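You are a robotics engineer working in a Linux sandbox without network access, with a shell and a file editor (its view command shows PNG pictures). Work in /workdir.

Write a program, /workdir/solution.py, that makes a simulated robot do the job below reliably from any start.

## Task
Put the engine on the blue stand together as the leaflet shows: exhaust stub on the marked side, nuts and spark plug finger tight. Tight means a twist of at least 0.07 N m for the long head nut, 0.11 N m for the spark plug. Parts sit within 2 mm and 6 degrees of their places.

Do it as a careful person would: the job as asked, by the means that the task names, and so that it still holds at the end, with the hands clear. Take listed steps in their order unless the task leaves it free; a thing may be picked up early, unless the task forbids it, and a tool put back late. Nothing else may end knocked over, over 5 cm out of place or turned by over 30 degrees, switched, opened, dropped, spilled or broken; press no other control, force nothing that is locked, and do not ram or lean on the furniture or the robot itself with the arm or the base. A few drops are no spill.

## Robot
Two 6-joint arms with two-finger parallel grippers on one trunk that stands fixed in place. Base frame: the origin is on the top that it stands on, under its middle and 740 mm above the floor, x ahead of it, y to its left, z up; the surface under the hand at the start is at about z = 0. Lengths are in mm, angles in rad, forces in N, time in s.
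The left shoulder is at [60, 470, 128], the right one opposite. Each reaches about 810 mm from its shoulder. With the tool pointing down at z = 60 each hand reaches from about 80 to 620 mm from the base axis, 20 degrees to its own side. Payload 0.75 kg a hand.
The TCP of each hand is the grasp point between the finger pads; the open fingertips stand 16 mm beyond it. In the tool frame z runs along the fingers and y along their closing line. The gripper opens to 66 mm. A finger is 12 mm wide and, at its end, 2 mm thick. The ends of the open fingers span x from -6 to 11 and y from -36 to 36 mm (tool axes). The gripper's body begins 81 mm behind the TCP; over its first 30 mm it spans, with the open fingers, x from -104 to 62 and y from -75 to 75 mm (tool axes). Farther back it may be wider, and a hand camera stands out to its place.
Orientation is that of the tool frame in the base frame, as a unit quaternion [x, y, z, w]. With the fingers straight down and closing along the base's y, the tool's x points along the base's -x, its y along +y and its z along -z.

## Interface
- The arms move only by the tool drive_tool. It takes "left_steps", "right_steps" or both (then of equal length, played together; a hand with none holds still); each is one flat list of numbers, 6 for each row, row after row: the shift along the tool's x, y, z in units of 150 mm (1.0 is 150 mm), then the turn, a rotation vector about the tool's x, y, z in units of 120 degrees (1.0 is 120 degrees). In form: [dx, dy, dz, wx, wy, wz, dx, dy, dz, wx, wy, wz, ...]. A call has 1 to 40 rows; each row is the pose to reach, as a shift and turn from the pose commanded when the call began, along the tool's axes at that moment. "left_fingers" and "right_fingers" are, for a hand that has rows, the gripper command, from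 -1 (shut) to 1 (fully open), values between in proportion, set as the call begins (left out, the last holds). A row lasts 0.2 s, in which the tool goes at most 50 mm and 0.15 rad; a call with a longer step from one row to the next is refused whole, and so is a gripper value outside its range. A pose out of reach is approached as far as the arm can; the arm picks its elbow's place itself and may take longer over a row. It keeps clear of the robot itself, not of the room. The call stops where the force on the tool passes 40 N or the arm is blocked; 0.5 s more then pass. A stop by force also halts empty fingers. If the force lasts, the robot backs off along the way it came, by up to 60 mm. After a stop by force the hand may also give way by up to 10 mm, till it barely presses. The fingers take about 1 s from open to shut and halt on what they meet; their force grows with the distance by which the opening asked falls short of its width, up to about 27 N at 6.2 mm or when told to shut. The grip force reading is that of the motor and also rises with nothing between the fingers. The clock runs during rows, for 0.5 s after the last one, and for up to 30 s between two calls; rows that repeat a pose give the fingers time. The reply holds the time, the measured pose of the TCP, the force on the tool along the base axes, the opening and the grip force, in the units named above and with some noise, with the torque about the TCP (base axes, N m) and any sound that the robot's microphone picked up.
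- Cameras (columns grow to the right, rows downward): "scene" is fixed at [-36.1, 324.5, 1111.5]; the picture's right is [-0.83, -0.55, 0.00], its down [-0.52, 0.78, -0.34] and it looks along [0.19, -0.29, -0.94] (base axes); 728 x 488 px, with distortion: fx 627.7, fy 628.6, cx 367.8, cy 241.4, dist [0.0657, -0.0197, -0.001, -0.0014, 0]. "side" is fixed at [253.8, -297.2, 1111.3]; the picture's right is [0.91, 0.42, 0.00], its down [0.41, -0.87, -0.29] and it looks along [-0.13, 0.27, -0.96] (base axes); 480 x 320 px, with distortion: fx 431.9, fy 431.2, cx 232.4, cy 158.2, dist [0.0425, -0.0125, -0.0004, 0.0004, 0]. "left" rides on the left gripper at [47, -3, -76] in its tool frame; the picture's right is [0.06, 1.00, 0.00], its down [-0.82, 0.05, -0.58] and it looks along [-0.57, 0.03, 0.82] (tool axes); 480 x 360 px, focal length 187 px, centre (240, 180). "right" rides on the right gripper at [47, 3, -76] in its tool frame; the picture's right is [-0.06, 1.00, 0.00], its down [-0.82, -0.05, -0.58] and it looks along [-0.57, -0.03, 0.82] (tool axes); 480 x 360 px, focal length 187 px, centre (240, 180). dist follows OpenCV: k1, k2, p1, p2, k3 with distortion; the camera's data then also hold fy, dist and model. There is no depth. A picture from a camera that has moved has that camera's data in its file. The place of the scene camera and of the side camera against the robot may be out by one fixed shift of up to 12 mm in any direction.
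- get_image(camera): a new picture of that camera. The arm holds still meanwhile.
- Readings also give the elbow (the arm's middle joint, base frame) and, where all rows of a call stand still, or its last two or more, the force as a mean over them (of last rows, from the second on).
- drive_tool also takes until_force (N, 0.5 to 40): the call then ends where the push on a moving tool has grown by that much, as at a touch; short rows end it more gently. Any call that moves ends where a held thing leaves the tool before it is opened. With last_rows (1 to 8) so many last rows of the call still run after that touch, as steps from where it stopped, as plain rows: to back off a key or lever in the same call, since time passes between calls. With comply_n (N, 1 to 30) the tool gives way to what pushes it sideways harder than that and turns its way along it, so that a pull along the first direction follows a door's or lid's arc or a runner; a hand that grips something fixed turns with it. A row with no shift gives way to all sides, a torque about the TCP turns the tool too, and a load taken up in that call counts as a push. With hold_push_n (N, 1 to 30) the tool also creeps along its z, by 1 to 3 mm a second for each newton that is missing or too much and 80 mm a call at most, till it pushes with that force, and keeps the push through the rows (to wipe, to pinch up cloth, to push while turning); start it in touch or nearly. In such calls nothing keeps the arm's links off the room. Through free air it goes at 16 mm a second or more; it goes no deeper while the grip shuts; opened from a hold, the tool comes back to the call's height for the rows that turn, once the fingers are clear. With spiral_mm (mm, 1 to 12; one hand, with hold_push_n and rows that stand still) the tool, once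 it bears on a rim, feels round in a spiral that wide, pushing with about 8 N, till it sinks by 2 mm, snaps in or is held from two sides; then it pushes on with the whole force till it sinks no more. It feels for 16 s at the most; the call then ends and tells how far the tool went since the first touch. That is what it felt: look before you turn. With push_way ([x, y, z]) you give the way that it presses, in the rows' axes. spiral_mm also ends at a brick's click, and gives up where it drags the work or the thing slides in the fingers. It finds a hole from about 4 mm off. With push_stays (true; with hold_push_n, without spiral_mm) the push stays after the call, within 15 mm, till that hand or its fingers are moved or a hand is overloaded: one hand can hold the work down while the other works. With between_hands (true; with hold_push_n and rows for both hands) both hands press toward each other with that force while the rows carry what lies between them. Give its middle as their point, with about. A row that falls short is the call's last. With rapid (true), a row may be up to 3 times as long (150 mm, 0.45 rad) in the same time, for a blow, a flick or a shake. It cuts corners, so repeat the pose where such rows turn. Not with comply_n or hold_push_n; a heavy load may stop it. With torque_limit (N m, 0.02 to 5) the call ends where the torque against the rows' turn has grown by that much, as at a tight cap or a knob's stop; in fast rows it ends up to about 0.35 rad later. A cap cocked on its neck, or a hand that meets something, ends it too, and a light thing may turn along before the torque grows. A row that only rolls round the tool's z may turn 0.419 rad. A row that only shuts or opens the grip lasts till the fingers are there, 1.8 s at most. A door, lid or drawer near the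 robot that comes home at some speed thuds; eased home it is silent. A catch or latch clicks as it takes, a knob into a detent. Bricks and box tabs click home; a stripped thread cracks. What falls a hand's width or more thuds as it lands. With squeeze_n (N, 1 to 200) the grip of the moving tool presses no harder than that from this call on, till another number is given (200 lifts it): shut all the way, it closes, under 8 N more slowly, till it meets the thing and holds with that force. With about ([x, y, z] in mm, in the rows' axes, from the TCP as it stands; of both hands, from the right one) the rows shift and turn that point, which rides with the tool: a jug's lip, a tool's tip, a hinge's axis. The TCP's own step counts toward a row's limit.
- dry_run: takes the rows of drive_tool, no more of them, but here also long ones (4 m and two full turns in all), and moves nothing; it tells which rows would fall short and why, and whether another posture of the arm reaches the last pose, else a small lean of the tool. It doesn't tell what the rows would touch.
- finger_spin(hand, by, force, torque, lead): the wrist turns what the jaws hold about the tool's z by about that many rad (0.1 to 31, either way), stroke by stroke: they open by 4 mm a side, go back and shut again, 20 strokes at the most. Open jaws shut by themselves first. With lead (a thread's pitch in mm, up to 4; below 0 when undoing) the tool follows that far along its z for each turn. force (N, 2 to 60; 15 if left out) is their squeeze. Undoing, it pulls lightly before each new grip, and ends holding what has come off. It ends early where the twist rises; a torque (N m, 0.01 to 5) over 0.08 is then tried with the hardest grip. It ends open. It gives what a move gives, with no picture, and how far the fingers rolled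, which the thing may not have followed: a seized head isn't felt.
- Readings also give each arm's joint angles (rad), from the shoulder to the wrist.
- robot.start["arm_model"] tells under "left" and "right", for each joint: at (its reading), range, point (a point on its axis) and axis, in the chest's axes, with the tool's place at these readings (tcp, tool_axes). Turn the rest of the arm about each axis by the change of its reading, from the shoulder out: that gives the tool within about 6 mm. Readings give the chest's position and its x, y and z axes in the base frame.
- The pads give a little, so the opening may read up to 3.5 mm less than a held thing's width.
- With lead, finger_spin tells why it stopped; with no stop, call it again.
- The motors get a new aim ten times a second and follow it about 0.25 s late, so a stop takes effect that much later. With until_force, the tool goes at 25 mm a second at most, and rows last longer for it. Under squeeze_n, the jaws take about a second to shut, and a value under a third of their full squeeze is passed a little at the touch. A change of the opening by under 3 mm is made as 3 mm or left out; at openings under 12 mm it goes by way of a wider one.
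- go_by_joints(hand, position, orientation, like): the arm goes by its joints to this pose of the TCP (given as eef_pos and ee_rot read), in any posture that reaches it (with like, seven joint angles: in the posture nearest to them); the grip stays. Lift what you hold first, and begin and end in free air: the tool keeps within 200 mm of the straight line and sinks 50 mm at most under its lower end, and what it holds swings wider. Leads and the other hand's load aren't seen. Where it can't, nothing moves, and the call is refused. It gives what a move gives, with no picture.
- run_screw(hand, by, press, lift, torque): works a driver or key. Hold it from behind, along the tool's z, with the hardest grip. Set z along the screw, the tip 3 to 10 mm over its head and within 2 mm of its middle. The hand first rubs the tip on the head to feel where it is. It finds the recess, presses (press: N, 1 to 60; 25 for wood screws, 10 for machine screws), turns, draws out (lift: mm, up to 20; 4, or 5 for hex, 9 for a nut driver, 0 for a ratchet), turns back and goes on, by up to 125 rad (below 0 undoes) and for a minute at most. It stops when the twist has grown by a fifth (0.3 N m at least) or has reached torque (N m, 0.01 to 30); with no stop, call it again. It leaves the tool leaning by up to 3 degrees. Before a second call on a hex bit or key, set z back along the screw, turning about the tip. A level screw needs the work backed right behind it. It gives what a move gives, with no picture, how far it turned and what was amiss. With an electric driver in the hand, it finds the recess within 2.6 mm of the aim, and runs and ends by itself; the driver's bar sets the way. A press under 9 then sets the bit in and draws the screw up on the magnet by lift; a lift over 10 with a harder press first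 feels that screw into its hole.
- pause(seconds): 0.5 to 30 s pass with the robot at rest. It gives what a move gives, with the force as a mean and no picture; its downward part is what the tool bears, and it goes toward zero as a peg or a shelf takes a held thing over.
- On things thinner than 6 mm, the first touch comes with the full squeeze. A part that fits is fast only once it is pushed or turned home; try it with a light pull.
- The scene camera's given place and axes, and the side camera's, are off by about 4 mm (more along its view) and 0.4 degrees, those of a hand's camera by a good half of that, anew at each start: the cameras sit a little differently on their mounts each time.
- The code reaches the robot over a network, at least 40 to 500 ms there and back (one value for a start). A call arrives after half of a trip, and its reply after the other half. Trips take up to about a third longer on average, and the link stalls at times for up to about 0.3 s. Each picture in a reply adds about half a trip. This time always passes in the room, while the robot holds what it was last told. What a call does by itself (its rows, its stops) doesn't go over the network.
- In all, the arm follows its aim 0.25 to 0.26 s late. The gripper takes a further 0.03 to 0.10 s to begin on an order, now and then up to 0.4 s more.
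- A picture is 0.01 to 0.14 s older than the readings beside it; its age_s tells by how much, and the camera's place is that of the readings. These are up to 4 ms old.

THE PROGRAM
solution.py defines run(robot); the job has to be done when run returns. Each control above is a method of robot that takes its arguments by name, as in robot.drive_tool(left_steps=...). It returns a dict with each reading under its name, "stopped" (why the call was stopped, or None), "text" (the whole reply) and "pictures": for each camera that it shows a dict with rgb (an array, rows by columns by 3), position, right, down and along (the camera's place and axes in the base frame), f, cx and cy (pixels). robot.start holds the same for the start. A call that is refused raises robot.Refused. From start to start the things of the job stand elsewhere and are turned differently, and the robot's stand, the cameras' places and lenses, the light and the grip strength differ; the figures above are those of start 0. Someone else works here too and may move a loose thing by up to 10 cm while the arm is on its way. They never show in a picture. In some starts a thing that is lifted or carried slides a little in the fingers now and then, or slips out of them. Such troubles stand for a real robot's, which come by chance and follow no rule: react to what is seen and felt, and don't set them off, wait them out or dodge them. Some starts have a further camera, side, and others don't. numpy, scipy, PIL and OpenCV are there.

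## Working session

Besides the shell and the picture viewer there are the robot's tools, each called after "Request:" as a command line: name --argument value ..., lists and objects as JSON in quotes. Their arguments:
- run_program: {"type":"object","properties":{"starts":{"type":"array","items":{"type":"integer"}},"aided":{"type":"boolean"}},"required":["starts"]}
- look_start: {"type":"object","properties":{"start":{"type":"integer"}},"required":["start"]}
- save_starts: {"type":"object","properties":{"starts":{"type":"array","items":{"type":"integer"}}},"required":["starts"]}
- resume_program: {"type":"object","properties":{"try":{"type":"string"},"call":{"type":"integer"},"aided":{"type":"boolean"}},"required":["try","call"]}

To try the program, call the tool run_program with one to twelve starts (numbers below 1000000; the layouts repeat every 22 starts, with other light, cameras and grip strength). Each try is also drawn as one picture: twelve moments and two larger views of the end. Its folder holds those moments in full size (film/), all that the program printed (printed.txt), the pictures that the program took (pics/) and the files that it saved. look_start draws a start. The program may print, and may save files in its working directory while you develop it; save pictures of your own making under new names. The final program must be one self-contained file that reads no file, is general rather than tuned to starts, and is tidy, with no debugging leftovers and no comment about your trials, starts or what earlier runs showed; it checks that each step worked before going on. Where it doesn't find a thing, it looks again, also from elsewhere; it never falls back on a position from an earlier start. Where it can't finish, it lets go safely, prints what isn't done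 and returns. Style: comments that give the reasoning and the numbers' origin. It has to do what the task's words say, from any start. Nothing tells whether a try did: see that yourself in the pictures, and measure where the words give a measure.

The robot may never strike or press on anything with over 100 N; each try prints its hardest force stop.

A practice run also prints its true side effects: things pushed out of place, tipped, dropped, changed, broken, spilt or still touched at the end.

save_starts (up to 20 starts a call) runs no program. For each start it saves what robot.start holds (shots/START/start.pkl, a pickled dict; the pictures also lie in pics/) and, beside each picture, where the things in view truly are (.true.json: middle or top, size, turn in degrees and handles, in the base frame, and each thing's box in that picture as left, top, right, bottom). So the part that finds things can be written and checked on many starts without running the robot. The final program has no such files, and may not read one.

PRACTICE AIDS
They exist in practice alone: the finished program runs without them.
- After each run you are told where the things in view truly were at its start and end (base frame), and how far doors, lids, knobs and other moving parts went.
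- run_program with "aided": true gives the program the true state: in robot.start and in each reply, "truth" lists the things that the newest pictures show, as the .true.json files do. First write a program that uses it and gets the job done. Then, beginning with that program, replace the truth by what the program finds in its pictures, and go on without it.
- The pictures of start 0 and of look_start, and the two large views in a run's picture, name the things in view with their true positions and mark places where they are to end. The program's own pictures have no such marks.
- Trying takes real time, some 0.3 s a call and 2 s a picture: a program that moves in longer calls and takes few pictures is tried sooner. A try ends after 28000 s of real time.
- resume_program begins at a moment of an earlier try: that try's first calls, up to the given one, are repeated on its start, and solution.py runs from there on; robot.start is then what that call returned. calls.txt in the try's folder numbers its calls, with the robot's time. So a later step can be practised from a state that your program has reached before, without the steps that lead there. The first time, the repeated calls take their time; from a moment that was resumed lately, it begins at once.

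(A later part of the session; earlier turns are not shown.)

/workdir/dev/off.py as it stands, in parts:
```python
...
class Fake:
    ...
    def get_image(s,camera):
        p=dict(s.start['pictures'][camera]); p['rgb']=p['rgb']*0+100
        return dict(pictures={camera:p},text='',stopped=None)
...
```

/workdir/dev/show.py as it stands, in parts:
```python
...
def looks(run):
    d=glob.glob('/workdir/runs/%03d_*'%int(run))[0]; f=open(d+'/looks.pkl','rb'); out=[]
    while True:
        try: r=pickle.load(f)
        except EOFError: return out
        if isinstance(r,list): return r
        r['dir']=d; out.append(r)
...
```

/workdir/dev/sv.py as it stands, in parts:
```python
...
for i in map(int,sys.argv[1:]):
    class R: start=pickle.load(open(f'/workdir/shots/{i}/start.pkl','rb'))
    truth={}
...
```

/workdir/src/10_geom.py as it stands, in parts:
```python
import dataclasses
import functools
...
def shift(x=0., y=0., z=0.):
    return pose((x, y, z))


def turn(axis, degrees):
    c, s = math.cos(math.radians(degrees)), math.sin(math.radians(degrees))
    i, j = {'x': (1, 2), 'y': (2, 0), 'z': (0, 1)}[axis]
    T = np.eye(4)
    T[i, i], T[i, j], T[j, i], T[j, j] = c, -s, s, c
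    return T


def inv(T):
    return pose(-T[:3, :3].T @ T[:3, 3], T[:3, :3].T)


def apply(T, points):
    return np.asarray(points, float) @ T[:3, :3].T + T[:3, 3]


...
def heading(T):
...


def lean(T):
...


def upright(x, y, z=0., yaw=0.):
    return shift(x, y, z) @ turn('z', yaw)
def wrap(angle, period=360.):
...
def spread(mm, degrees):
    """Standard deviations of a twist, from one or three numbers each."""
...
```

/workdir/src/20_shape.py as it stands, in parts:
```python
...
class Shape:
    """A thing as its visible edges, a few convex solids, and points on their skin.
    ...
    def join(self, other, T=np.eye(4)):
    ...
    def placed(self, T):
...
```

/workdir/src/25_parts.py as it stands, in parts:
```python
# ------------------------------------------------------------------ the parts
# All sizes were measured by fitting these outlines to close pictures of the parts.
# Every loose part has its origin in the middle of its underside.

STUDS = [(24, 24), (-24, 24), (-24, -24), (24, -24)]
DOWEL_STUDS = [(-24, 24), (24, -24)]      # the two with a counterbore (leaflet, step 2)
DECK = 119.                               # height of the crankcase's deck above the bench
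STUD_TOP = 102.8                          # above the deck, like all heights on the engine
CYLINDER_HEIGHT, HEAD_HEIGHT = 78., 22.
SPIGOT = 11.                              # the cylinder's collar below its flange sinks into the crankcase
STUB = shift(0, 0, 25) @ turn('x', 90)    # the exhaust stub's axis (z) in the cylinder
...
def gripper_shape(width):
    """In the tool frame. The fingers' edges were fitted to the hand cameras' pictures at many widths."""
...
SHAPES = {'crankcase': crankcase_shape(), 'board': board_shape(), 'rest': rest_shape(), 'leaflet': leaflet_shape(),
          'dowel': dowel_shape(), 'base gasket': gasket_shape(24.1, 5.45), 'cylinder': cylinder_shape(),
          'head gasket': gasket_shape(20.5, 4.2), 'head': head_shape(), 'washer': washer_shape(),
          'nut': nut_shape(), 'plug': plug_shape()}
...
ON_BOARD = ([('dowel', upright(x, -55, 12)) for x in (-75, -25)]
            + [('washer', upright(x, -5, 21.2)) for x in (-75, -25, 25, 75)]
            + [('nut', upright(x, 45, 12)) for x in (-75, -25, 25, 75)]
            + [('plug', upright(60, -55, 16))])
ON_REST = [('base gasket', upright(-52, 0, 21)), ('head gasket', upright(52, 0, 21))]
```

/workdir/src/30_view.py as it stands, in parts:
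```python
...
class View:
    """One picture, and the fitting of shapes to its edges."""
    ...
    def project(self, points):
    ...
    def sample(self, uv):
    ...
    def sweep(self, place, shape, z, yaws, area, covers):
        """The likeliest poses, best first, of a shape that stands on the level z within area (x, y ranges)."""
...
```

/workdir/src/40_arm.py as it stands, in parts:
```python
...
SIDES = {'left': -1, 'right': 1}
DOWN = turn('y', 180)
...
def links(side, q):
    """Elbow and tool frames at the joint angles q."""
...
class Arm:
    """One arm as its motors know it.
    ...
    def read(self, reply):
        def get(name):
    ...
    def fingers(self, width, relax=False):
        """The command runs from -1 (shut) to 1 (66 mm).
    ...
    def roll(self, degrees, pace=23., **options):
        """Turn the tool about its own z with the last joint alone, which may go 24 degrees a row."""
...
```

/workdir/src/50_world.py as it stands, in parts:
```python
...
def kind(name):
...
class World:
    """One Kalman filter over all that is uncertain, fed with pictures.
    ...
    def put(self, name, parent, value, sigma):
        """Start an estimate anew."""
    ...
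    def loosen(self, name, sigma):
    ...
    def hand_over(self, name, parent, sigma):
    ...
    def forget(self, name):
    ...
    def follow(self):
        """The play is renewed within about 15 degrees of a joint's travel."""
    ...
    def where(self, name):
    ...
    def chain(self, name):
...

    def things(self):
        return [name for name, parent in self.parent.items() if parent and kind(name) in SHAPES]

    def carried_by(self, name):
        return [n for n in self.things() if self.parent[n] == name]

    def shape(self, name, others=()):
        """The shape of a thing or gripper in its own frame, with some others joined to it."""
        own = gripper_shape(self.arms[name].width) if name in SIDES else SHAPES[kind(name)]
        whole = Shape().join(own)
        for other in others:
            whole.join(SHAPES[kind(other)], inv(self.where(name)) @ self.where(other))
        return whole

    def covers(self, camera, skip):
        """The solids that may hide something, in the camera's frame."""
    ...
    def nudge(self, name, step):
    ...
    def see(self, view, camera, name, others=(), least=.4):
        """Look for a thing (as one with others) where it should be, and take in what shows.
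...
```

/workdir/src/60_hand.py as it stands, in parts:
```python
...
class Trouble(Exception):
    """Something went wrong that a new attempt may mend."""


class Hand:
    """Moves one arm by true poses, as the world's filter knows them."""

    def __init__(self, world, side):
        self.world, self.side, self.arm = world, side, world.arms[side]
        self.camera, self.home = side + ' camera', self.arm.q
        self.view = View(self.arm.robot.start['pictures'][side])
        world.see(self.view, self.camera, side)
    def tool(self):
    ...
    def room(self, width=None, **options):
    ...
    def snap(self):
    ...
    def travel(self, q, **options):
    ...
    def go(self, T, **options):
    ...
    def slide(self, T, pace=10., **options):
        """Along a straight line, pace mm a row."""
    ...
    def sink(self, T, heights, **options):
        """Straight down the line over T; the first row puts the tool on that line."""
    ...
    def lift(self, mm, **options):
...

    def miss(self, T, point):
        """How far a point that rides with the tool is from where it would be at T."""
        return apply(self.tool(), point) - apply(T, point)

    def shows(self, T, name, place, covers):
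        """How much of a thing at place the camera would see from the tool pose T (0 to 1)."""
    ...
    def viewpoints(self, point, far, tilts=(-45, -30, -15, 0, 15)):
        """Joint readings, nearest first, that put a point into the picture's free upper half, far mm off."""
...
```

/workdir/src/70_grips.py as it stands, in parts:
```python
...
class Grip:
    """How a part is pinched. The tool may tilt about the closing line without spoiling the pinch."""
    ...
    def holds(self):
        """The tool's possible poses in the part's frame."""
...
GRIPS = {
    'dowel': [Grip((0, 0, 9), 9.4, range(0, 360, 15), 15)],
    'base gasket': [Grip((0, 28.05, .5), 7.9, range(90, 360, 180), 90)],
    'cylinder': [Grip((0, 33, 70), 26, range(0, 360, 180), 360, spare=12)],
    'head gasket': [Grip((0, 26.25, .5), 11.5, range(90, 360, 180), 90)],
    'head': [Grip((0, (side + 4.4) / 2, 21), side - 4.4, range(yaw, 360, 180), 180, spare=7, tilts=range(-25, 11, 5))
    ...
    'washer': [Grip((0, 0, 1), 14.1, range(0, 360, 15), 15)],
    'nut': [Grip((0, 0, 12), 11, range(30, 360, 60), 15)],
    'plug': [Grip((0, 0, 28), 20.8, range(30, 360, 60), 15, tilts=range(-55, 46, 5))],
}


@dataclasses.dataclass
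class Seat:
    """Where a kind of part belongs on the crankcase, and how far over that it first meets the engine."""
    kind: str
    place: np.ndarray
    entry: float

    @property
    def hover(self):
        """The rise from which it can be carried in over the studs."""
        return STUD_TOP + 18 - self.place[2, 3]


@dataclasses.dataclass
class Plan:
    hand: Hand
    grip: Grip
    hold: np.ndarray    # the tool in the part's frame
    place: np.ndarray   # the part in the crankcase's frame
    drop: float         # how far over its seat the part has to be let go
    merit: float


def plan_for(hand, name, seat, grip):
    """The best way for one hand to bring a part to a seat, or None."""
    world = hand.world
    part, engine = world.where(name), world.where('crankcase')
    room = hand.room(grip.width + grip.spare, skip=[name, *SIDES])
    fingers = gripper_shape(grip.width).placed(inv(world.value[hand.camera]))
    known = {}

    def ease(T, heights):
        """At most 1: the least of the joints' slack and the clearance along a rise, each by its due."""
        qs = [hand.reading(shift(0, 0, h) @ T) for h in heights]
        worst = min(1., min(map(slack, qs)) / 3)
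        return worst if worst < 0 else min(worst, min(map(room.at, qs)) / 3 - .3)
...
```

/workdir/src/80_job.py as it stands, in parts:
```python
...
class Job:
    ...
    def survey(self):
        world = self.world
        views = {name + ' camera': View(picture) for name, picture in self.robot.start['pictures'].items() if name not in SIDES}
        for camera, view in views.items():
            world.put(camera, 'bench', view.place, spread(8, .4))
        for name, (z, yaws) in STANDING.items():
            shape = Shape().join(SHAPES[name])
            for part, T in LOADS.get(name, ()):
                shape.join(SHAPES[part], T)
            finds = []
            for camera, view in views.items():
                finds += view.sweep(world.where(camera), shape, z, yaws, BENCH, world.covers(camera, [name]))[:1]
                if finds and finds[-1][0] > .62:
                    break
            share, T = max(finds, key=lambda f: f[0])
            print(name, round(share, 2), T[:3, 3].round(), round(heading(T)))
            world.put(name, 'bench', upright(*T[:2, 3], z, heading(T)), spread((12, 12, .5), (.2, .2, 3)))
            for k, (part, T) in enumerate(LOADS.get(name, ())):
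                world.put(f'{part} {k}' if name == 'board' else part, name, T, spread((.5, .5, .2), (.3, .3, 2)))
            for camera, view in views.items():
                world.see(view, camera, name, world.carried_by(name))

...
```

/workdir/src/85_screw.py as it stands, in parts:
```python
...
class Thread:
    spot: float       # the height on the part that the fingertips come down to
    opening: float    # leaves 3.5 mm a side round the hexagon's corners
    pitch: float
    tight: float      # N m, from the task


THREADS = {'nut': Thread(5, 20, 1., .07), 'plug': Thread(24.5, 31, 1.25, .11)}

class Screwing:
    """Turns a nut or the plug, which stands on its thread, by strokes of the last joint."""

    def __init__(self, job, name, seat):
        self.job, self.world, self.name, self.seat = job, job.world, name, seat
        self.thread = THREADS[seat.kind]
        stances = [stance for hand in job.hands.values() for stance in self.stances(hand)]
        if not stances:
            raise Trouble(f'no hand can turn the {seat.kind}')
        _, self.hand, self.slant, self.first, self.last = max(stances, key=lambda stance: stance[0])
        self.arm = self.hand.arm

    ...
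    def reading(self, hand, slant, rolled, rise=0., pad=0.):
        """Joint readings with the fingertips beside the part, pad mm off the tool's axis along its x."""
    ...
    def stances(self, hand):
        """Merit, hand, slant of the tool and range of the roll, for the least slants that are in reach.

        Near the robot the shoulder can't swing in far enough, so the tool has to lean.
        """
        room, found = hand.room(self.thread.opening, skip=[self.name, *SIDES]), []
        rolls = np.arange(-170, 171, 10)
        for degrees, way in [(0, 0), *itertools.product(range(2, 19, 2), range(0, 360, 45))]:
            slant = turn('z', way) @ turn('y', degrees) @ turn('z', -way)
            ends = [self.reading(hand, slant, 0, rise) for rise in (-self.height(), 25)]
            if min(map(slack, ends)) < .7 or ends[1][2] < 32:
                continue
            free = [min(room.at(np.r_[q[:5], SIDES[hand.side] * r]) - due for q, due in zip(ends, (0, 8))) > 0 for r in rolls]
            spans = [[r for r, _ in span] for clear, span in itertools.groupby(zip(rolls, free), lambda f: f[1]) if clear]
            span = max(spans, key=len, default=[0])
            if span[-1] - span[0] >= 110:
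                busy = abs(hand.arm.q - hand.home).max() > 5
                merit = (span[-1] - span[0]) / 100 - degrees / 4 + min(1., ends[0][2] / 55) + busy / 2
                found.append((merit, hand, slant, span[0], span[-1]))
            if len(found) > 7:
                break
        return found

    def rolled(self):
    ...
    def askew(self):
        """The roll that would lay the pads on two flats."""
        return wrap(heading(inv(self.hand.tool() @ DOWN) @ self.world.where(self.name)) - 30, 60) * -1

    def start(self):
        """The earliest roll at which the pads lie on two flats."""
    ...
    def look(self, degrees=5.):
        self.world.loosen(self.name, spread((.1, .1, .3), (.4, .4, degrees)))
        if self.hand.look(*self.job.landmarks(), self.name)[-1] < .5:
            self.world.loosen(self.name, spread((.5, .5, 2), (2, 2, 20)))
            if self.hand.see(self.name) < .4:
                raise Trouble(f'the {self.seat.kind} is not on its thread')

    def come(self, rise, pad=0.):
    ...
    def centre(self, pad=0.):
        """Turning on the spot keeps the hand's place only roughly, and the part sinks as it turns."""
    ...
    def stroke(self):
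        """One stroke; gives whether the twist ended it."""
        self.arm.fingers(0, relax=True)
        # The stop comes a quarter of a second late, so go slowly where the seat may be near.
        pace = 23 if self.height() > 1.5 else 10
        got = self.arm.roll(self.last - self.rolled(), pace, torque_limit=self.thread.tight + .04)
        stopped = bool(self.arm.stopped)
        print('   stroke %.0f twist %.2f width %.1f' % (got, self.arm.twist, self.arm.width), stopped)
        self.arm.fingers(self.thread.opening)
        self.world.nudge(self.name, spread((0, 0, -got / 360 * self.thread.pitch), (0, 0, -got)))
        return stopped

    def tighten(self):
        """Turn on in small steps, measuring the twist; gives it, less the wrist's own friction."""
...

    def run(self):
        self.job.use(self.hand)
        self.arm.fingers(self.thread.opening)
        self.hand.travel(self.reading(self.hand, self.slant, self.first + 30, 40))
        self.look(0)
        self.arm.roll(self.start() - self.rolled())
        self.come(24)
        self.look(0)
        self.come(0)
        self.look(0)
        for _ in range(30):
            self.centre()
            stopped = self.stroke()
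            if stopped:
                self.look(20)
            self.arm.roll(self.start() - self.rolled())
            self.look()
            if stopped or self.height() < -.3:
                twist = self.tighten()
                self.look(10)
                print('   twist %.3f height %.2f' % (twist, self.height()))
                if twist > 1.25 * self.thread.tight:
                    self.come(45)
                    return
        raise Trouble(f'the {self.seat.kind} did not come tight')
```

```bash
cd /workdir && python3 - <<'E'
p='src/50_world.py'; s=open(p).read()
s=s.replace("""    def things(self):
        return [name for name, parent in self.parent.items() if parent and kind(name) in SHAPES]

    def carried_by(self, name):
        return [n for n in self.things() if self.parent[n] == name]

    def shape(self, name, others=()):
        \"\"\"The shape of a thing or gripper in its own frame, with some others joined to it.\"\"\"
        own = gripper_shape(self.arms[name].width) if name in SIDES else SHAPES[kind(name)]
        whole = Shape().join(own)
        for other in others:
            whole.join(SHAPES[kind(other)], inv(self.where(name)) @ self.where(other))
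        return whole
""","""    def known(self, name):
        return name == 'bench' or name in SIDES or bool(name) and self.known(self.parent.get(name))

    def things(self):
        return [name for name in self.parent if kind(name) in SHAPES and self.known(name)]

    def carried_by(self, name):
        return [n for n, parent in self.parent.items() if parent == name and kind(n) in SHAPES]

    def shape(self, name, others=()):
        \"\"\"The shape of a thing or gripper in its own frame, joined with some that it carries.\"\"\"
        own = gripper_shape(self.arms[name].width) if name in SIDES else SHAPES[kind(name)]
        whole = Shape().join(own)
        for other in others:
            whole.join(SHAPES[kind(other)], self.value[other])
        return whole
""")
open(p,'w').write(s)

p='src/60_hand.py'; s=open(p).read()
s=s.replace('''    """Something went wrong that a new attempt may mend."""
''','''    """Something went wrong that a new attempt may mend."""


class Lost(Trouble):
    """A thing isn't where it was believed to be."""

    def __init__(self, name):
        super().__init__(f'the {kind(name)} is not where it was')
        self.name = name
''')
s=s.replace('''    def miss(self, T, point):
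        """How far a point that rides with the tool is from where it would be at T."""
        return apply(self.tool(), point) - apply(T, point)

''','''    def away(self):
        return abs(self.arm.q - self.home).max() > 5

    def go_home(self):
        if self.away():
            self.travel(self.home)

''')
open(p,'w').write(s)

p='src/70_grips.py'; s=open(p).read()
a=s.index("    'nut': [Grip")
s=s[:a]+'''    'nut': [Grip((0, 0, 12), 11, range(30, 360, 60), 15)],
    # On the plug, the jaws shut narrowest along the line of its visible corners.
    'plug': [Grip((0, 0, 27), 20.8, range(0, 360, 60), 15, tilts=range(-55, 46, 5))],
}


@dataclasses.dataclass(eq=False)
class Seat:
    """Where a kind of part belongs on the crankcase; the heights count from that place."""
    kind: str
    place: np.ndarray
    entry: float    # where it first meets the engine
    loose: float    # where it stays when let go: a threaded part stands on its first thread

    @property
    def hover(self):
        """The height at which it can be carried in over the studs."""
        return max(STUD_TOP + 18 - self.place[2, 3], self.entry + 18)


def seat_at(part, x, y, z, meets=STUD_TOP, yaw=0, loose=0.):
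    return Seat(part, upright(x, y, z, yaw), meets - z, loose)


GASKET = 1.25
CYLINDER_TOP = GASKET - SPIGOT + CYLINDER_HEIGHT
HEAD_TOP = CYLINDER_TOP + GASKET + HEAD_HEIGHT
# The leaflet's steps 2 to 9. Turned by -90 degrees, the cylinder has its stub over the mark,
# and the head's fins run as in the view from above. STUDS goes crosswise.
STEPS = [[seat_at('dowel', x, y, -6.5) for x, y in DOWEL_STUDS],
         [seat_at('base gasket', 0, 0, 0)],
         [seat_at('cylinder', 0, 0, GASKET - SPIGOT, STUD_TOP - SPIGOT, -90)],
         [seat_at('head gasket', 0, 0, CYLINDER_TOP)],
         [seat_at('head', 0, 0, CYLINDER_TOP + GASKET, yaw=-90)],
         [seat_at('washer', x, y, HEAD_TOP) for x, y in STUDS],
         [seat_at('nut', x, y, HEAD_TOP + 2, loose=5.5) for x, y in STUDS],
         [seat_at('plug', 0, 0, HEAD_TOP - 13.2, HEAD_TOP - 1.5, loose=7.2)]]


@dataclasses.dataclass
class Plan:
    name: str
    hand: Hand
    grip: Grip
    hold: np.ndarray    # the tool in the part's frame
    place: np.ndarray   # the part in the crankcase's frame
    drop: float         # the height at which it has to be let go
    merit: float


class Planner:
    """Weighs the ways in which one hand can bring a part to a seat with one grip."""

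    def __init__(self, hand, name, seat, grip):
        self.hand, self.name, self.seat, self.grip = hand, name, seat, grip
        self.engine = hand.world.where('crankcase')
        self.room = hand.room(grip.width + grip.spare, skip=[name, *SIDES], laden=False)
        self.fingers = gripper_shape(grip.width).placed(inv(hand.world.value[hand.camera]))
        self.weighed = {}

    def ease(self, T, heights):
        """At most 1: the least of the joints' slack and the clearance along a rise, each by its due."""
        qs = [self.hand.reading(shift(0, 0, h) @ T) for h in heights]
        worst = min(1., min(map(slack, qs)) / 3)
        return worst if worst < 0 else min(worst, min(map(self.room.at, qs)) / 3 - .3)

    def placing(self, T):
        """Merit and drop, if the tool were at T with the part seated."""
        seat, drop = self.seat, self.seat.entry - 4
        merit = self.ease(T, (seat.hover, seat.entry, drop))
        if merit <= 0:
            return -math.inf, 0
        while drop > seat.loose and self.ease(T, [max(seat.loose, drop - 2)]) > .25:
            drop = max(seat.loose, drop - 2)
        over = shift(0, 0, seat.entry) @ T
        # A nearly stretched arm holds its height poorly.
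        bent = min(1.5, (self.hand.reading(over)[2] - 22) / 25)
        return merit + bent + self.hand.shows(over, 'crankcase', self.engine, self.fingers) - drop / 50, drop

    def onward(self, hold, merit=0.):
        """The plans for a part that is held so."""
        for spin in range(0, 360, self.grip.period):
            place = self.seat.place @ turn('z', spin)
            T = self.engine @ place @ hold
            key = T.round(1).tobytes()
            if key not in self.weighed:
                self.weighed[key] = self.placing(T)
            more, drop = self.weighed[key]
            if more > -math.inf:
                yield Plan(self.name, self.hand, self.grip, hold, place, drop, merit + more)

    def plans(self):
        part = self.hand.world.where(self.name)
        for hold in self.grip.holds():
            taking = self.ease(part @ hold, (0, 15, 45, 80))
            if taking > 0:
                yield from self.onward(hold, taking - lean(part @ hold @ DOWN) / 60)
'''
open(p,'w').write(s)
p='src/25_parts.py'; s=open(p).read()
s=s.replace("STUDS = [(24, 24), (-24, 24), (-24, -24), (24, -24)]","STUDS = [(24, 24), (-24, -24), (-24, 24), (24, -24)]")
open(p,'w').write(s)
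E
rm src/80_job.py
cat > src/75_scout.py <<'E'


# ------------------------------------------------------------------ finding things

BENCH = ((-50, 560), (-560, 560))
# For each thing that stands on the bench: the level of its origin, the turns to try (the others
# follow if these fail, or are ruled out by symmetry), and the share of its edges that has to be
# found, which lies over what other things and shadows reach.
STANDING = {'crankcase': (DECK, (-45, 45), .5), 'board': (0, (-180, 180), .5), 'rest': (0, (-180, 0), .6),
            'cylinder': (0, (-180, 0), .6), 'head': (0, (-180, 0), .48), 'leaflet': (0, (-135, -45), .6)}


class Scout:
    """Finds the things on the bench, and finds them again when they have been moved."""

    def __init__(self, robot, world, hands):
        self.robot, self.world, self.hands = robot, world, hands
        self.fixed = [name for name in robot.start['pictures'] if name not in SIDES]
        self.shares = {}
        for base, load in (('board', ON_BOARD), ('rest', ON_REST)):
            for k, (part, T) in enumerate(load):
                world.put(f'{part} {k}' if base == 'board' else part, base, T, spread((.5, .5, .2), (.3, .3, 2)))

    def load(self, name):
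        return [] if name == 'crankcase' else self.world.carried_by(name)

    def spot(self, name, camera, view, area, yaws):
        """Sweep one picture for a thing, and enter it in the world if it is there."""
        world, (z, _, sure) = self.world, STANDING[name]
        finds = view.sweep(world.where(camera), world.shape(name, self.load(name)), z, yaws, area, world.covers(camera, [name]))
        for share, T in finds:
            print('   spot', name, camera, round(share, 2), T[:3, 3].round(), round(heading(T)))
            if share < sure:
                break
            if all(lo < v < hi for v, (lo, hi) in zip(T[:2, 3], area)):
                world.put(name, 'bench', upright(*T[:2, 3], z, heading(T)), spread((15, 15, .5), (.2, .2, 3)))
                if name == 'rest' and self.green('base gasket', camera, view) < self.green('head gasket', camera, view):
                    world.nudge(name, spread(0, (0, 0, 180)))
                self.shares = {key: old for key, old in self.shares.items() if key[1] != name}
                return True
        return False

    def green(self, gasket, camera, view):
        """The rest looks the same both ways round, but the base gasket is green and the other copper."""
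        band = [(a * x, b * y, .5) for x, y in ((28, 13), (13, 28)) for a in (1, -1) for b in (1, -1)]
        rgb = view.sample(view.project(apply(inv(self.world.where(camera)) @ self.world.where(gasket), band))[None])[0]
        return np.median(rgb[:, 1] - rgb[:, 0])

    def compare(self, views):
        """Fit all things in the fixed cameras' views; what shows far worse than before has been moved."""
        for (camera, view), name in itertools.product(views, STANDING):
            if self.world.known(name) and self.world.parent[name] == 'bench':
                share = self.world.see(view, camera, name, self.load(name), least=.5)
                before = self.shares.setdefault((camera, name), share)
                if before > .55 and share < .6 * before and name != 'crankcase':
                    raise Lost(name)

    def overview(self):
        for hand in self.hands.values():
            hand.go_home()
        return [(name + ' camera', View(self.robot.get_image(camera=name)['pictures'][name])) for name in self.fixed]

    def tour(self, area):
        """Views of a hand camera from high over the area, its middle first."""
        middle = np.mean(area, 1)
        spots = [middle + np.multiply(way, np.ptp(area, axis=1)) / 3 for way in ((0, 0), (0, 1), (0, -1), (1, 0), (-1, 0))]
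        for x, y in spots:
            hand = self.hands['left' if y > 0 else 'right']
            self.hands['right' if y > 0 else 'left'].go_home()
            # With the fingertips at 280 mm the hand passes over all things, even unknown ones.
            high = [q for q in hand.viewpoints((x, y, 0), 430) if links(hand.side, q)[1][2, 3] > 296]
            if high:
                hand.travel(high[0])
                hand.snap()
                yield hand.camera, hand.view

    def search(self, name, area=BENCH):
        """Look anew, with the fixed cameras and then from the hands."""
        self.world.forget(name)
        views = self.overview()
        for camera, view in itertools.chain(views, self.tour(area)):
            if self.spot(name, camera, view, area, STANDING[name][1] if name in ('rest', 'cylinder', 'head') else (-180, 180)):
                return self.compare(views)
        raise Lost(name)

    def survey(self):
        pictures = self.robot.start['pictures']
        views = [(name + ' camera', View(pictures[name])) for name in self.fixed]
        for camera, view in views:
            self.world.put(camera, 'bench', view.place, spread(8, .4))
        near = [(hand.camera, hand.view) for hand in self.hands.values()]
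        for name, (_, yaws, _) in STANDING.items():
            # From afar, the leaflet's four plain edges are easily taken for the room's.
            any(self.spot(name, camera, view, BENCH, yaws) for camera, view in (near + views if name == 'leaflet' else views + near))
        self.compare(views)

    def calibrate(self, hand):
        """Look at the crankcase from several sides, each time from nearer, to learn the joints' offsets."""
        used, shares = [hand.home], []
        for far in (260, 200, 170, 220, 190):
            spots = hand.viewpoints(apply(self.world.where('crankcase'), (0, 0, 50)), far)
            if spots:
                used.append(max(spots, key=lambda q: min(50, min(abs(q - u)[3:].max() for u in used)) - .1 * abs(q - hand.arm.q).max()))
                hand.travel(used[-1])
                shares += hand.look('crankcase')
            if sum(share > .5 for share in shares) == 3:
                return
        raise Lost('crankcase')
E
cat > src/80_fit.py <<'E'


# ------------------------------------------------------------------ putting a part on

def landmarks(world):
    return ['crankcase'] + [name for name in ('cylinder', 'head') if world.parent.get(name) == 'crankcase']


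class Fitting:
    """Brings one part from where it waits to its seat."""

    def __init__(self, plan, seat):
        self.plan, self.seat, self.name, self.grip = plan, seat, plan.name, plan.grip
        self.hand, self.arm, self.world = plan.hand, plan.hand.arm, plan.hand.world
        self.base, self.origin = self.world.parent[self.name], self.world.value[self.name]

    def grasp(self):
        return self.world.where(self.name) @ self.plan.hold

    def spy(self):
        """Find the waiting part, and first what it lies on."""
        world, hand = self.world, self.hand
        hand.snap()
        for name in [self.name] if self.base == 'bench' else [self.base, self.name]:
            load = world.carried_by(name)
            if hand.see(name, load) < .4:
                world.loosen(name, spread((5, 5, .3), (.3, .3, 5)))
                if hand.see(name, load, least=.45) < .45:
                    raise Lost(name)

    def take(self):
        world, hand, grip = self.world, self.hand, self.grip
        self.arm.fingers(grip.width + grip.spare)
        # At 80 mm the fingers pass over whatever may have been pushed here since the last look.
        hand.go(shift(0, 0, 80) @ self.grasp())
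        self.spy()
        hand.slide(shift(0, 0, 20) @ self.grasp())
        self.spy()
        for _ in range(5):
            # The last 7 mm go along the fingers; by then all joints move the way that they end.
            goal = self.grasp()
            path = [shift(0, 0, h) @ goal @ shift(0, 0, -7) for h in (8, 5, 2)] + [goal @ shift(0, 0, -d) for d in (7, 5, 3, 1.5, 0)]
            hand.follow(path, **({'until_force': 8, 'free': False} if self.name == 'head' else {}))
            self.spy()
            miss = apply(inv(self.grasp()) @ hand.tool(), grip.pad) - grip.pad
            print('take miss', miss)
            if (abs(miss) < (2.2, 2.5, 1.8)).all():
                break
            hand.slide(hand.tool() @ shift(0, 0, -7), free=False)
            hand.lift(12)
        else:
            raise Trouble(f'the fingers did not get round the {self.seat.kind}')
        self.arm.fingers(0)
        if not self.held():
            raise Trouble(f'the fingers shut to {self.arm.width} mm, not on the {self.seat.kind}')
        world.follow()
        world.hand_over(self.name, hand.side, spread(1.2, 2))
        hand.look(self.name)
        hand.lift(40)
        self.watch(.4, 2)

    def held(self):
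        """The pads give, so the opening reads up to 3.5 mm less than the part's width."""
        return -3.5 < self.arm.width - self.grip.width < 3

    def offset(self):
        """The part's pose in the frame of its place."""
        return inv(self.world.where('crankcase') @ self.plan.place) @ self.world.where(self.name)

    def height(self):
        return self.offset()[2, 3]

    def goal(self, height=0.):
        """The tool's pose that holds the part so far over its seat."""
        return self.world.where('crankcase') @ shift(0, 0, height) @ self.plan.place @ inv(self.world.value[self.name])

    def watch(self, mm=.3, degrees=1.5):
        """See the engine and the part, which may have moved so much in the fingers, or slid much farther."""
        if not self.held():
            raise Lost(self.name)
        self.world.loosen(self.name, spread(mm, degrees))
        if self.hand.look(*landmarks(self.world), self.name)[-1] < .45:
            self.world.loosen(self.name, spread((3, 3, 4), 8))
            if self.hand.see(self.name) < .4:
                raise Trouble(f'the {self.seat.kind} does not show between the fingers')

    def set_on(self):
        """Bring the part over its seat and down through the entry."""
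        hand, entry = self.hand, self.seat.entry
        hand.go(self.goal(self.seat.hover))
        self.watch(1, 3)
        hand.slide(self.goal(entry + 12))
        for _ in range(7):
            hand.sink(self.goal(entry), (10, 7, 4.5))
            self.watch()
            print('over', self.offset()[:3, 3] - (0, 0, entry), lean(self.offset()))
            # The arm is so soft that 6 mm too deep presses with only a few newtons.
            hand.sink(self.goal(entry), (3.5, 2.5, 1.6, .9, .2, -.5, -1.2, -2, -3, -4.5, -6), free=False)
            self.watch(.5, 3)
            print('after', self.offset()[:3, 3] - (0, 0, entry), lean(self.offset()), self.arm.force)
            if self.height() < entry - 2.3:
                return
            hand.slide(self.goal(entry + 12), free=False)
        raise Trouble(f'the {self.seat.kind} did not go on')

    def lower(self):
        """Down the studs, 30 mm between looks."""
        drop, stalls = self.plan.drop, 0
        while (height := self.height()) > drop + 1.5 and stalls < 4:
            aim = max(drop, height - 30)
            self.hand.sink(self.goal(), np.linspace(height, aim, 2 + int((height - aim) / 5))[1:], free=False)
            self.watch()
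            print('lower', aim, self.offset()[:3, 3], lean(self.offset()), self.arm.force)
            if self.height() > height - 1:
                stalls += 1
                if self.height() < drop + 4:
                    return
                self.hand.sink(self.goal(), height + np.array([2, 4, 6]), free=False)
                self.watch()

    def let_go(self):
        world, hand, seat = self.world, self.hand, self.seat
        self.arm.fingers(self.grip.width + self.grip.spare)
        world.put(self.name, 'crankcase', shift(0, 0, seat.loose) @ self.plan.place, spread((.5, .5, 1.5), (1, 1, 4 if seat.loose else 1)))
        height = hand.tool()[2, 3]
        shares = hand.look(*landmarks(world), self.name)[-1:]
        print('let go', self.offset()[:3, 3], lean(self.offset()))
        hand.slide(hand.tool() @ shift(0, 0, -7), free=False)
        hand.lift(height + seat.hover - self.plan.drop - hand.tool()[2, 3])
        shares += hand.look(*landmarks(world), self.name)[-1:]
        print('clear', self.offset()[:3, 3], lean(self.offset()), shares)
        if max(shares) < .4 or math.dist(self.offset()[:3, 3], (0, 0, seat.loose)) > 2.5:
            raise Lost(self.name)

    def put_back(self):
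        """Set the part down where it was taken from."""
        spot = self.world.where(self.base) @ self.origin @ inv(self.world.value[self.name])
        self.hand.slide(shift(0, 0, self.seat.hover - self.height()) @ self.hand.tool() if self.near() else self.hand.tool(), free=False)
        self.hand.go(shift(0, 0, 25) @ spot)
        self.hand.slide(shift(0, 0, 1) @ spot, pace=4, free=False)
        self.arm.fingers(self.grip.width + self.grip.spare)
        self.world.put(self.name, self.base, self.origin, spread((3, 3, .5), (.5, .5, 5)))
        self.hand.lift(40)

    def near(self):
        return math.hypot(*self.offset()[:2, 3]) < 10

    def run(self):
        try:
            self.take()
            self.set_on()
            self.lower()
        except Trouble:
            if self.world.parent[self.name] == self.hand.side:
                if not self.held():
                    raise Lost(self.name) from None
                self.put_back()
            raise
        self.let_go()
E
python3 - <<'E'
p='/workdir/src/85_screw.py'; s=open(p).read()
s=s.replace("""    tight: float      # N m, from the task
""","""    tight: float      # N m, from the task
    square: float     # the heading, from the tool's, at which the jaws shut narrowest on it
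""").replace("Thread(5, 20, 1., .07)","Thread(5, 20, 1., .07, 30)").replace("Thread(24.5, 31, 1.25, .11)","Thread(23.5, 31, 1.25, .11, 0)")
s=s.replace("""    def __init__(self, job, name, seat):
        self.job, self.world, self.name, self.seat = job, job.world, name, seat
        self.thread = THREADS[seat.kind]
        stances = [stance for hand in job.hands.values() for stance in self.stances(hand)]""","""    def __init__(self, world, hands, name, seat):
        self.world, self.name, self.seat, self.thread = world, name, seat, THREADS[seat.kind]
        stances = [stance for hand in hands for stance in self.stances(hand)]""")
s=s.replace("""                busy = abs(hand.arm.q - hand.home).max() > 5
                merit = (span[-1] - span[0]) / 100 - degrees / 4 + min(1., ends[0][2] / 55) + busy / 2
""","""                merit = (span[-1] - span[0]) / 100 - degrees / 6 + min(2., (ends[0][2] - 25) / 15) + hand.away() / 2
""").replace("if len(found) > 7:","if len(found) > 12:")
s=s.replace("return wrap(heading(inv(self.hand.tool() @ DOWN) @ self.world.where(self.name)) - 30, 60) * -1","return wrap(self.thread.square - heading(inv(self.hand.tool() @ DOWN) @ self.world.where(self.name)), 60)")
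s=s.replace("self.job.landmarks()","landmarks(self.world)").replace("raise Trouble(f'the {self.seat.kind} is not on its thread')","raise Lost(self.name)")
s=s.replace("[-1] < .5:","[-1] < .48:")
a=s.index("    def run(self):")
s=s[:a]+'''    def run(self):
        self.arm.fingers(self.thread.opening)
        self.hand.travel(self.reading(self.hand, self.slant, self.first + 30, 35))
        self.look(8)
        self.arm.roll(self.start() - self.rolled())
        self.come(22)
        self.look(0)
        self.come(0)
        self.look(0)
        low = 0
        for _ in range(30):
            self.centre()
            stopped = self.stroke()
            if stopped:
                self.look(20)
            self.arm.roll(self.start() - self.rolled())
            self.look()
            # Weak fingers may slip before the stop's twist is reached; then the part just stays low.
            low += self.height() < .4
            if stopped or low > 2:
                twist = self.tighten()
                self.look(10)
                print('   twist %.3f height %.2f' % (twist, self.height()))
                if twist > 1.25 * self.thread.tight and self.height() < 1.5:
                    self.come(35)
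                    return
        raise Trouble(f'the {self.seat.kind} did not come tight')
'''
s=s.replace("""        stopped = bool(self.arm.stopped)
""","""        stopped = bool(self.arm.stopped) or -self.arm.twist > self.thread.tight + .07
""")
open(p,'w').write(s)
E
cat > src/90_job.py <<'E'


# ------------------------------------------------------------------ the job

class Job:
    """Works through the leaflet; after any trouble it takes stock and goes on from there."""

    def __init__(self, robot):
        self.world = World({side: Arm(robot, side) for side in SIDES})
        self.hands = {side: Hand(self.world, side) for side in SIDES}
        self.scout = Scout(robot, self.world, self.hands)
        self.calibrated, self.fitted, self.tight = set(), {}, set()

    def use(self, hand):
        """Clear the other arm away; with both at home, check that nothing has been moved."""
        if any(other.away() for other in self.hands.values() if other is not hand):
            self.scout.compare(self.scout.overview())

    def calibrate(self, hand):
        self.use(hand)
        self.scout.calibrate(hand)
        self.calibrated.add(hand.side)

    def fit(self, seat):
        world = self.world
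        waiting = [name for name in world.things() if kind(name) == seat.kind and world.parent[name] != 'crankcase']
        plans = (plan for hand in self.hands.values() for name in waiting for grip in GRIPS[seat.kind]
                 for plan in Planner(hand, name, seat, grip).plans())
        plan = max(plans, key=lambda plan: plan.merit, default=None)
        if plan is None:
            raise Trouble(f'no hand reaches both the {seat.kind} and its place')
        print('plan', plan.name, plan.hand.side, 'drop %.1f merit %.2f tilt %.0f' % (plan.drop, plan.merit, math.degrees(math.asin(plan.hold[2, 0]))))
        self.use(plan.hand)
        Fitting(plan, seat).run()
        self.fitted[seat] = plan.name

    def screw(self, seat):
        screwing = Screwing(self.world, self.hands.values(), self.fitted[seat], seat)
        print('stance', screwing.hand.side, round(lean(screwing.slant)), screwing.first, screwing.last)
        self.use(screwing.hand)
        screwing.run()
        self.tight.add(seat)

    def tasks(self):
        """What is still to do, in order: words, action, and what it acts on."""
        for name in STANDING:
            if not self.world.known(name):
                yield f'find the {name}', self.scout.search, name
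        for side, hand in self.hands.items():
            if side not in self.calibrated:
                yield f'look at the engine with the {side} hand', self.calibrate, hand
        for step in STEPS:
            yield from ((f'put on a {seat.kind}', self.fit, seat) for seat in step if seat not in self.fitted)
            yield from ((f'tighten a {seat.kind}', self.screw, seat) for seat in step if seat.kind in THREADS and seat not in self.tight)

    def take_stock(self, trouble):
        if isinstance(trouble, Lost):
            self.world.forget(trouble.name)
            self.fitted = {seat: name for seat, name in self.fitted.items() if name != trouble.name}
        for hand in self.hands.values():
            if hand.away():
                hand.arm.fingers(max(hand.arm.width, 20) if hand.arm.width < 1 else hand.arm.width + 8)
                hand.lift(40, free=False)

    def work(self):
        failures = collections.Counter()
        while task := next(self.tasks(), None):
            words, action, what = task
            try:
                action(what)
            except Trouble as trouble:
                print(f'Could not {words}: {trouble}.')
                failures[what] += 1
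                if failures[what] > 3:
                    break
                self.take_stock(trouble)


def run(robot):
    job = Job(robot)
    job.scout.survey()
    job.work()
    for hand in job.hands.values():
        hand.go_home()
    left = [words for words, _, _ in job.tasks()]
    print('Not done: ' + '; '.join(left) + '.' if left else 'The engine is together.')
E
sed -i 's/^import dataclasses/import collections\nimport dataclasses/' src/10_geom.py
cat > dev/plans.py <<'E'
from dbg import *
import time,io,contextlib
globals().update(load())
for i in map(int,sys.argv[1:]):
    class R: start=pickle.load(open(f'/workdir/shots/{i}/start.pkl','rb'))
    t0=time.process_time()
    with contextlib.redirect_stdout(io.StringIO()):
        job=Job(R); job.scout.survey()
    W=job.world; line='%2d '%i+' '.join('MISSING '+n for n in STANDING if not W.known(n))
    for step in STEPS:
        for seat in step:
            waiting=[n for n in W.things() if kind(n)==seat.kind and W.parent[n]!='crankcase']
            P=max((p for h in job.hands.values() for n in waiting for g in GRIPS[seat.kind] for p in Planner(h,n,seat,g).plans()),key=lambda p:p.merit,default=None)
            if P is None: line+=' |%s NONE'%seat.kind[:6]; n=waiting[0]; W.put(n,'crankcase',seat.place,spread(1,1)); job.fitted[seat]=n; continue
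            line+=' |%s %s %.1f t%.0f d%.0f'%(seat.kind[:1],P.hand.side[0],P.merit,math.degrees(math.asin(P.hold[2,0])),P.drop)
            W.put(P.name,'crankcase',shift(0,0,seat.loose)@P.place,spread(1,1)); job.fitted[seat]=P.name
        for seat in step:
            if seat.kind in THREADS:
                try:
                    s=Screwing(W,job.hands.values(),job.fitted[seat],seat); line+=' |S %s %.0f %d'%(s.hand.side[0],lean(s.slant),s.last-s.first)
                except Trouble: line+=' |S NONE'
                W.put(job.fitted[seat],'crankcase',seat.place,spread(1,1))
    print(line,'%.0fs'%(time.process_time()-t0),flush=True)
E
cd dev; export OMP_NUM_THREADS=1 OPENBLAS_NUM_THREADS=1; (python3 plans.py 19 0 14 16 > /tmp/p1.txt 2>&1 &  python3 plans.py 18 1 10 20 > /tmp/p2.txt 2>&1; wait); cat /tmp/p1.txt /tmp/p2.txt
```

```text
19  |d r 1.3 t-45 d51 |d r 2.8 t-45 d7 |b l 1.5 t30 d61 |c l 3.1 t40 d2 |h l 1.9 t-45 d9 |h l 2.7 t-20 d0 |w r 3.1 t25 d7 |w r 3.1 t-30 d7 |w r 2.7 t-35 d7 |w r 2.8 t-45 d0 |n r 3.6 t-15 d5 |n r 3.4 t-25 d5 |n r 3.2 t-30 d5 |n r 3.3 t-35 d5 |S r 6 340 |S r 16 340 |S NONE |S r 4 340 |p r 2.2 t-55 d7 |S r 12 340 32s
 0  |d r 2.0 t-25 d59 |d r 3.1 t30 d5 |b l 2.6 t-10 d59 |c l 3.6 t-20 d0 |h l 3.2 t-25 d9 |h l 3.8 t-0 d0 |w r 3.4 t-20 d0 |w r 3.6 t10 d5 |w r 3.2 t-20 d5 |w r 3.4 t20 d5 |n r 3.4 t20 d5 |n r 3.6 t10 d5 |n r 3.2 t-25 d5 |n r 3.7 t10 d5 |S l 0 340 |S r 4 340 |S l 2 340 |S r 0 340 |p r 3.4 t-25 d7 |S l 0 340 70s
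14  |d r 2.5 t-15 d51 |d r 3.6 t15 d5 |b l 2.1 t-30 d61 |c l 3.4 t25 d0 |h l 2.7 t-45 d9 |h l 3.6 t-20 d0 |w r 3.7 t10 d0 |w r 3.7 t5 d5 |w r 3.5 t-15 d5 |w r 3.6 t15 d3 |n r 3.5 t-15 d5 |n r 3.7 t5 d5 |n r 3.5 t-15 d5 |n r 3.6 t15 d5 |S l 2 340 |S r 2 340 |S l 6 340 |S r 0 340 |p r 3.4 t-25 d7 |S r 0 340 74s
16  |d r 3.4 t-0 d17 |d r 3.7 t-0 d9 |b l 2.1 t-30 d61 |c r 3.5 t-25 d0 |h l 3.2 t-30 d9 |h l 2.9 t-25 d0 |w r 3.9 t-0 d5 |w r 3.9 t-5 d0 |w r 3.8 t-5 d0 |w r 3.9 t-0 d5 |n r 3.9 t-0 d5 |n r 3.9 t-0 d5 |n r 3.8 t-5 d5 |n r 3.9 t-0 d5 |S r 0 340 |S r 0 340 |S r 0 340 |S r 0 340 |p r 3.9 t-0 d7 |S r 0 340 97s
18  |d r 3.3 t-5 d25 |d r 3.7 t-0 d9 |b l 2.1 t-30 d61 |c r 3.4 t25 d0 |h l 2.9 t-35 d9 |h l 2.9 t-25 d0 |w r 3.9 t-0 d5 |w r 3.9 t-5 d0 |w r 3.8 t-5 d3 |w r 3.9 t-0 d5 |n r 3.9 t-0 d5 |n r 3.9 t-0 d5 |n r 3.8 t-5 d5 |n r 3.9 t-0 d5 |S r 0 340 |S r 0 340 |S r 0 340 |S r 0 340 |p r 3.9 t-0 d7 |S r 0 340 98s
 1  |d r 1.6 t-45 d51 |d r 2.7 t-45 d7 |b l 2.6 t-10 d59 |c l 3.7 t-15 d0 |h l 3.2 t-30 d9 |h l 4.0 t-0 d0 |w r 3.3 t-25 d0 |w r 3.5 t15 d5 |w r 3.1 t-25 d7 |w r 3.0 t-35 d7 |n r 3.3 t-30 d5 |n r 3.6 t-15 d5 |n r 3.3 t-25 d5 |n r 3.6 t-15 d5 |S l 0 340 |S l 2 340 |S l 0 340 |S l 0 340 |p r 3.0 t-45 d7 |S l 0 340 54s
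10  |d l 2.8 t35 d7 |d r 3.6 t15 d5 |b l 2.1 t-30 d61 |c l 3.7 t-15 d0 |h l 3.0 t-35 d9 |h l 3.9 t-0 d0 |w r 3.3 t20 d0 |w r 3.6 t-15 d5 |w r 3.0 t-25 d7 |w r 3.7 t10 d3 |n r 3.3 t-25 d5 |n r 3.6 t-15 d5 |n r 3.2 t-30 d5 |n r 3.6 t-15 d5 |S l 0 340 |S l 6 340 |S l 2 340 |S l 0 340 |p r 3.5 t-20 d7 |S l 0 340 63s
20  |d r 2.4 t-20 d45 |d r 3.6 t15 d5 |b l 2.5 t10 d59 |c l 3.6 t-20 d0 |h l 3.2 t-30 d9 |h l 3.8 t-0 d0 |w r 3.4 t20 d0 |w r 3.7 t10 d5 |w r 3.2 t-20 d5 |w r 3.7 t10 d3 |n r 3.3 t-25 d5 |n r 3.7 t10 d5 |n r 3.3 t-25 d5 |n r 3.7 t10 d5 |S l 0 340 |S r 2 340 |S l 0 340 |S r 2 340 |p r 3.5 t-20 d7 |S l 0 340 63s
```

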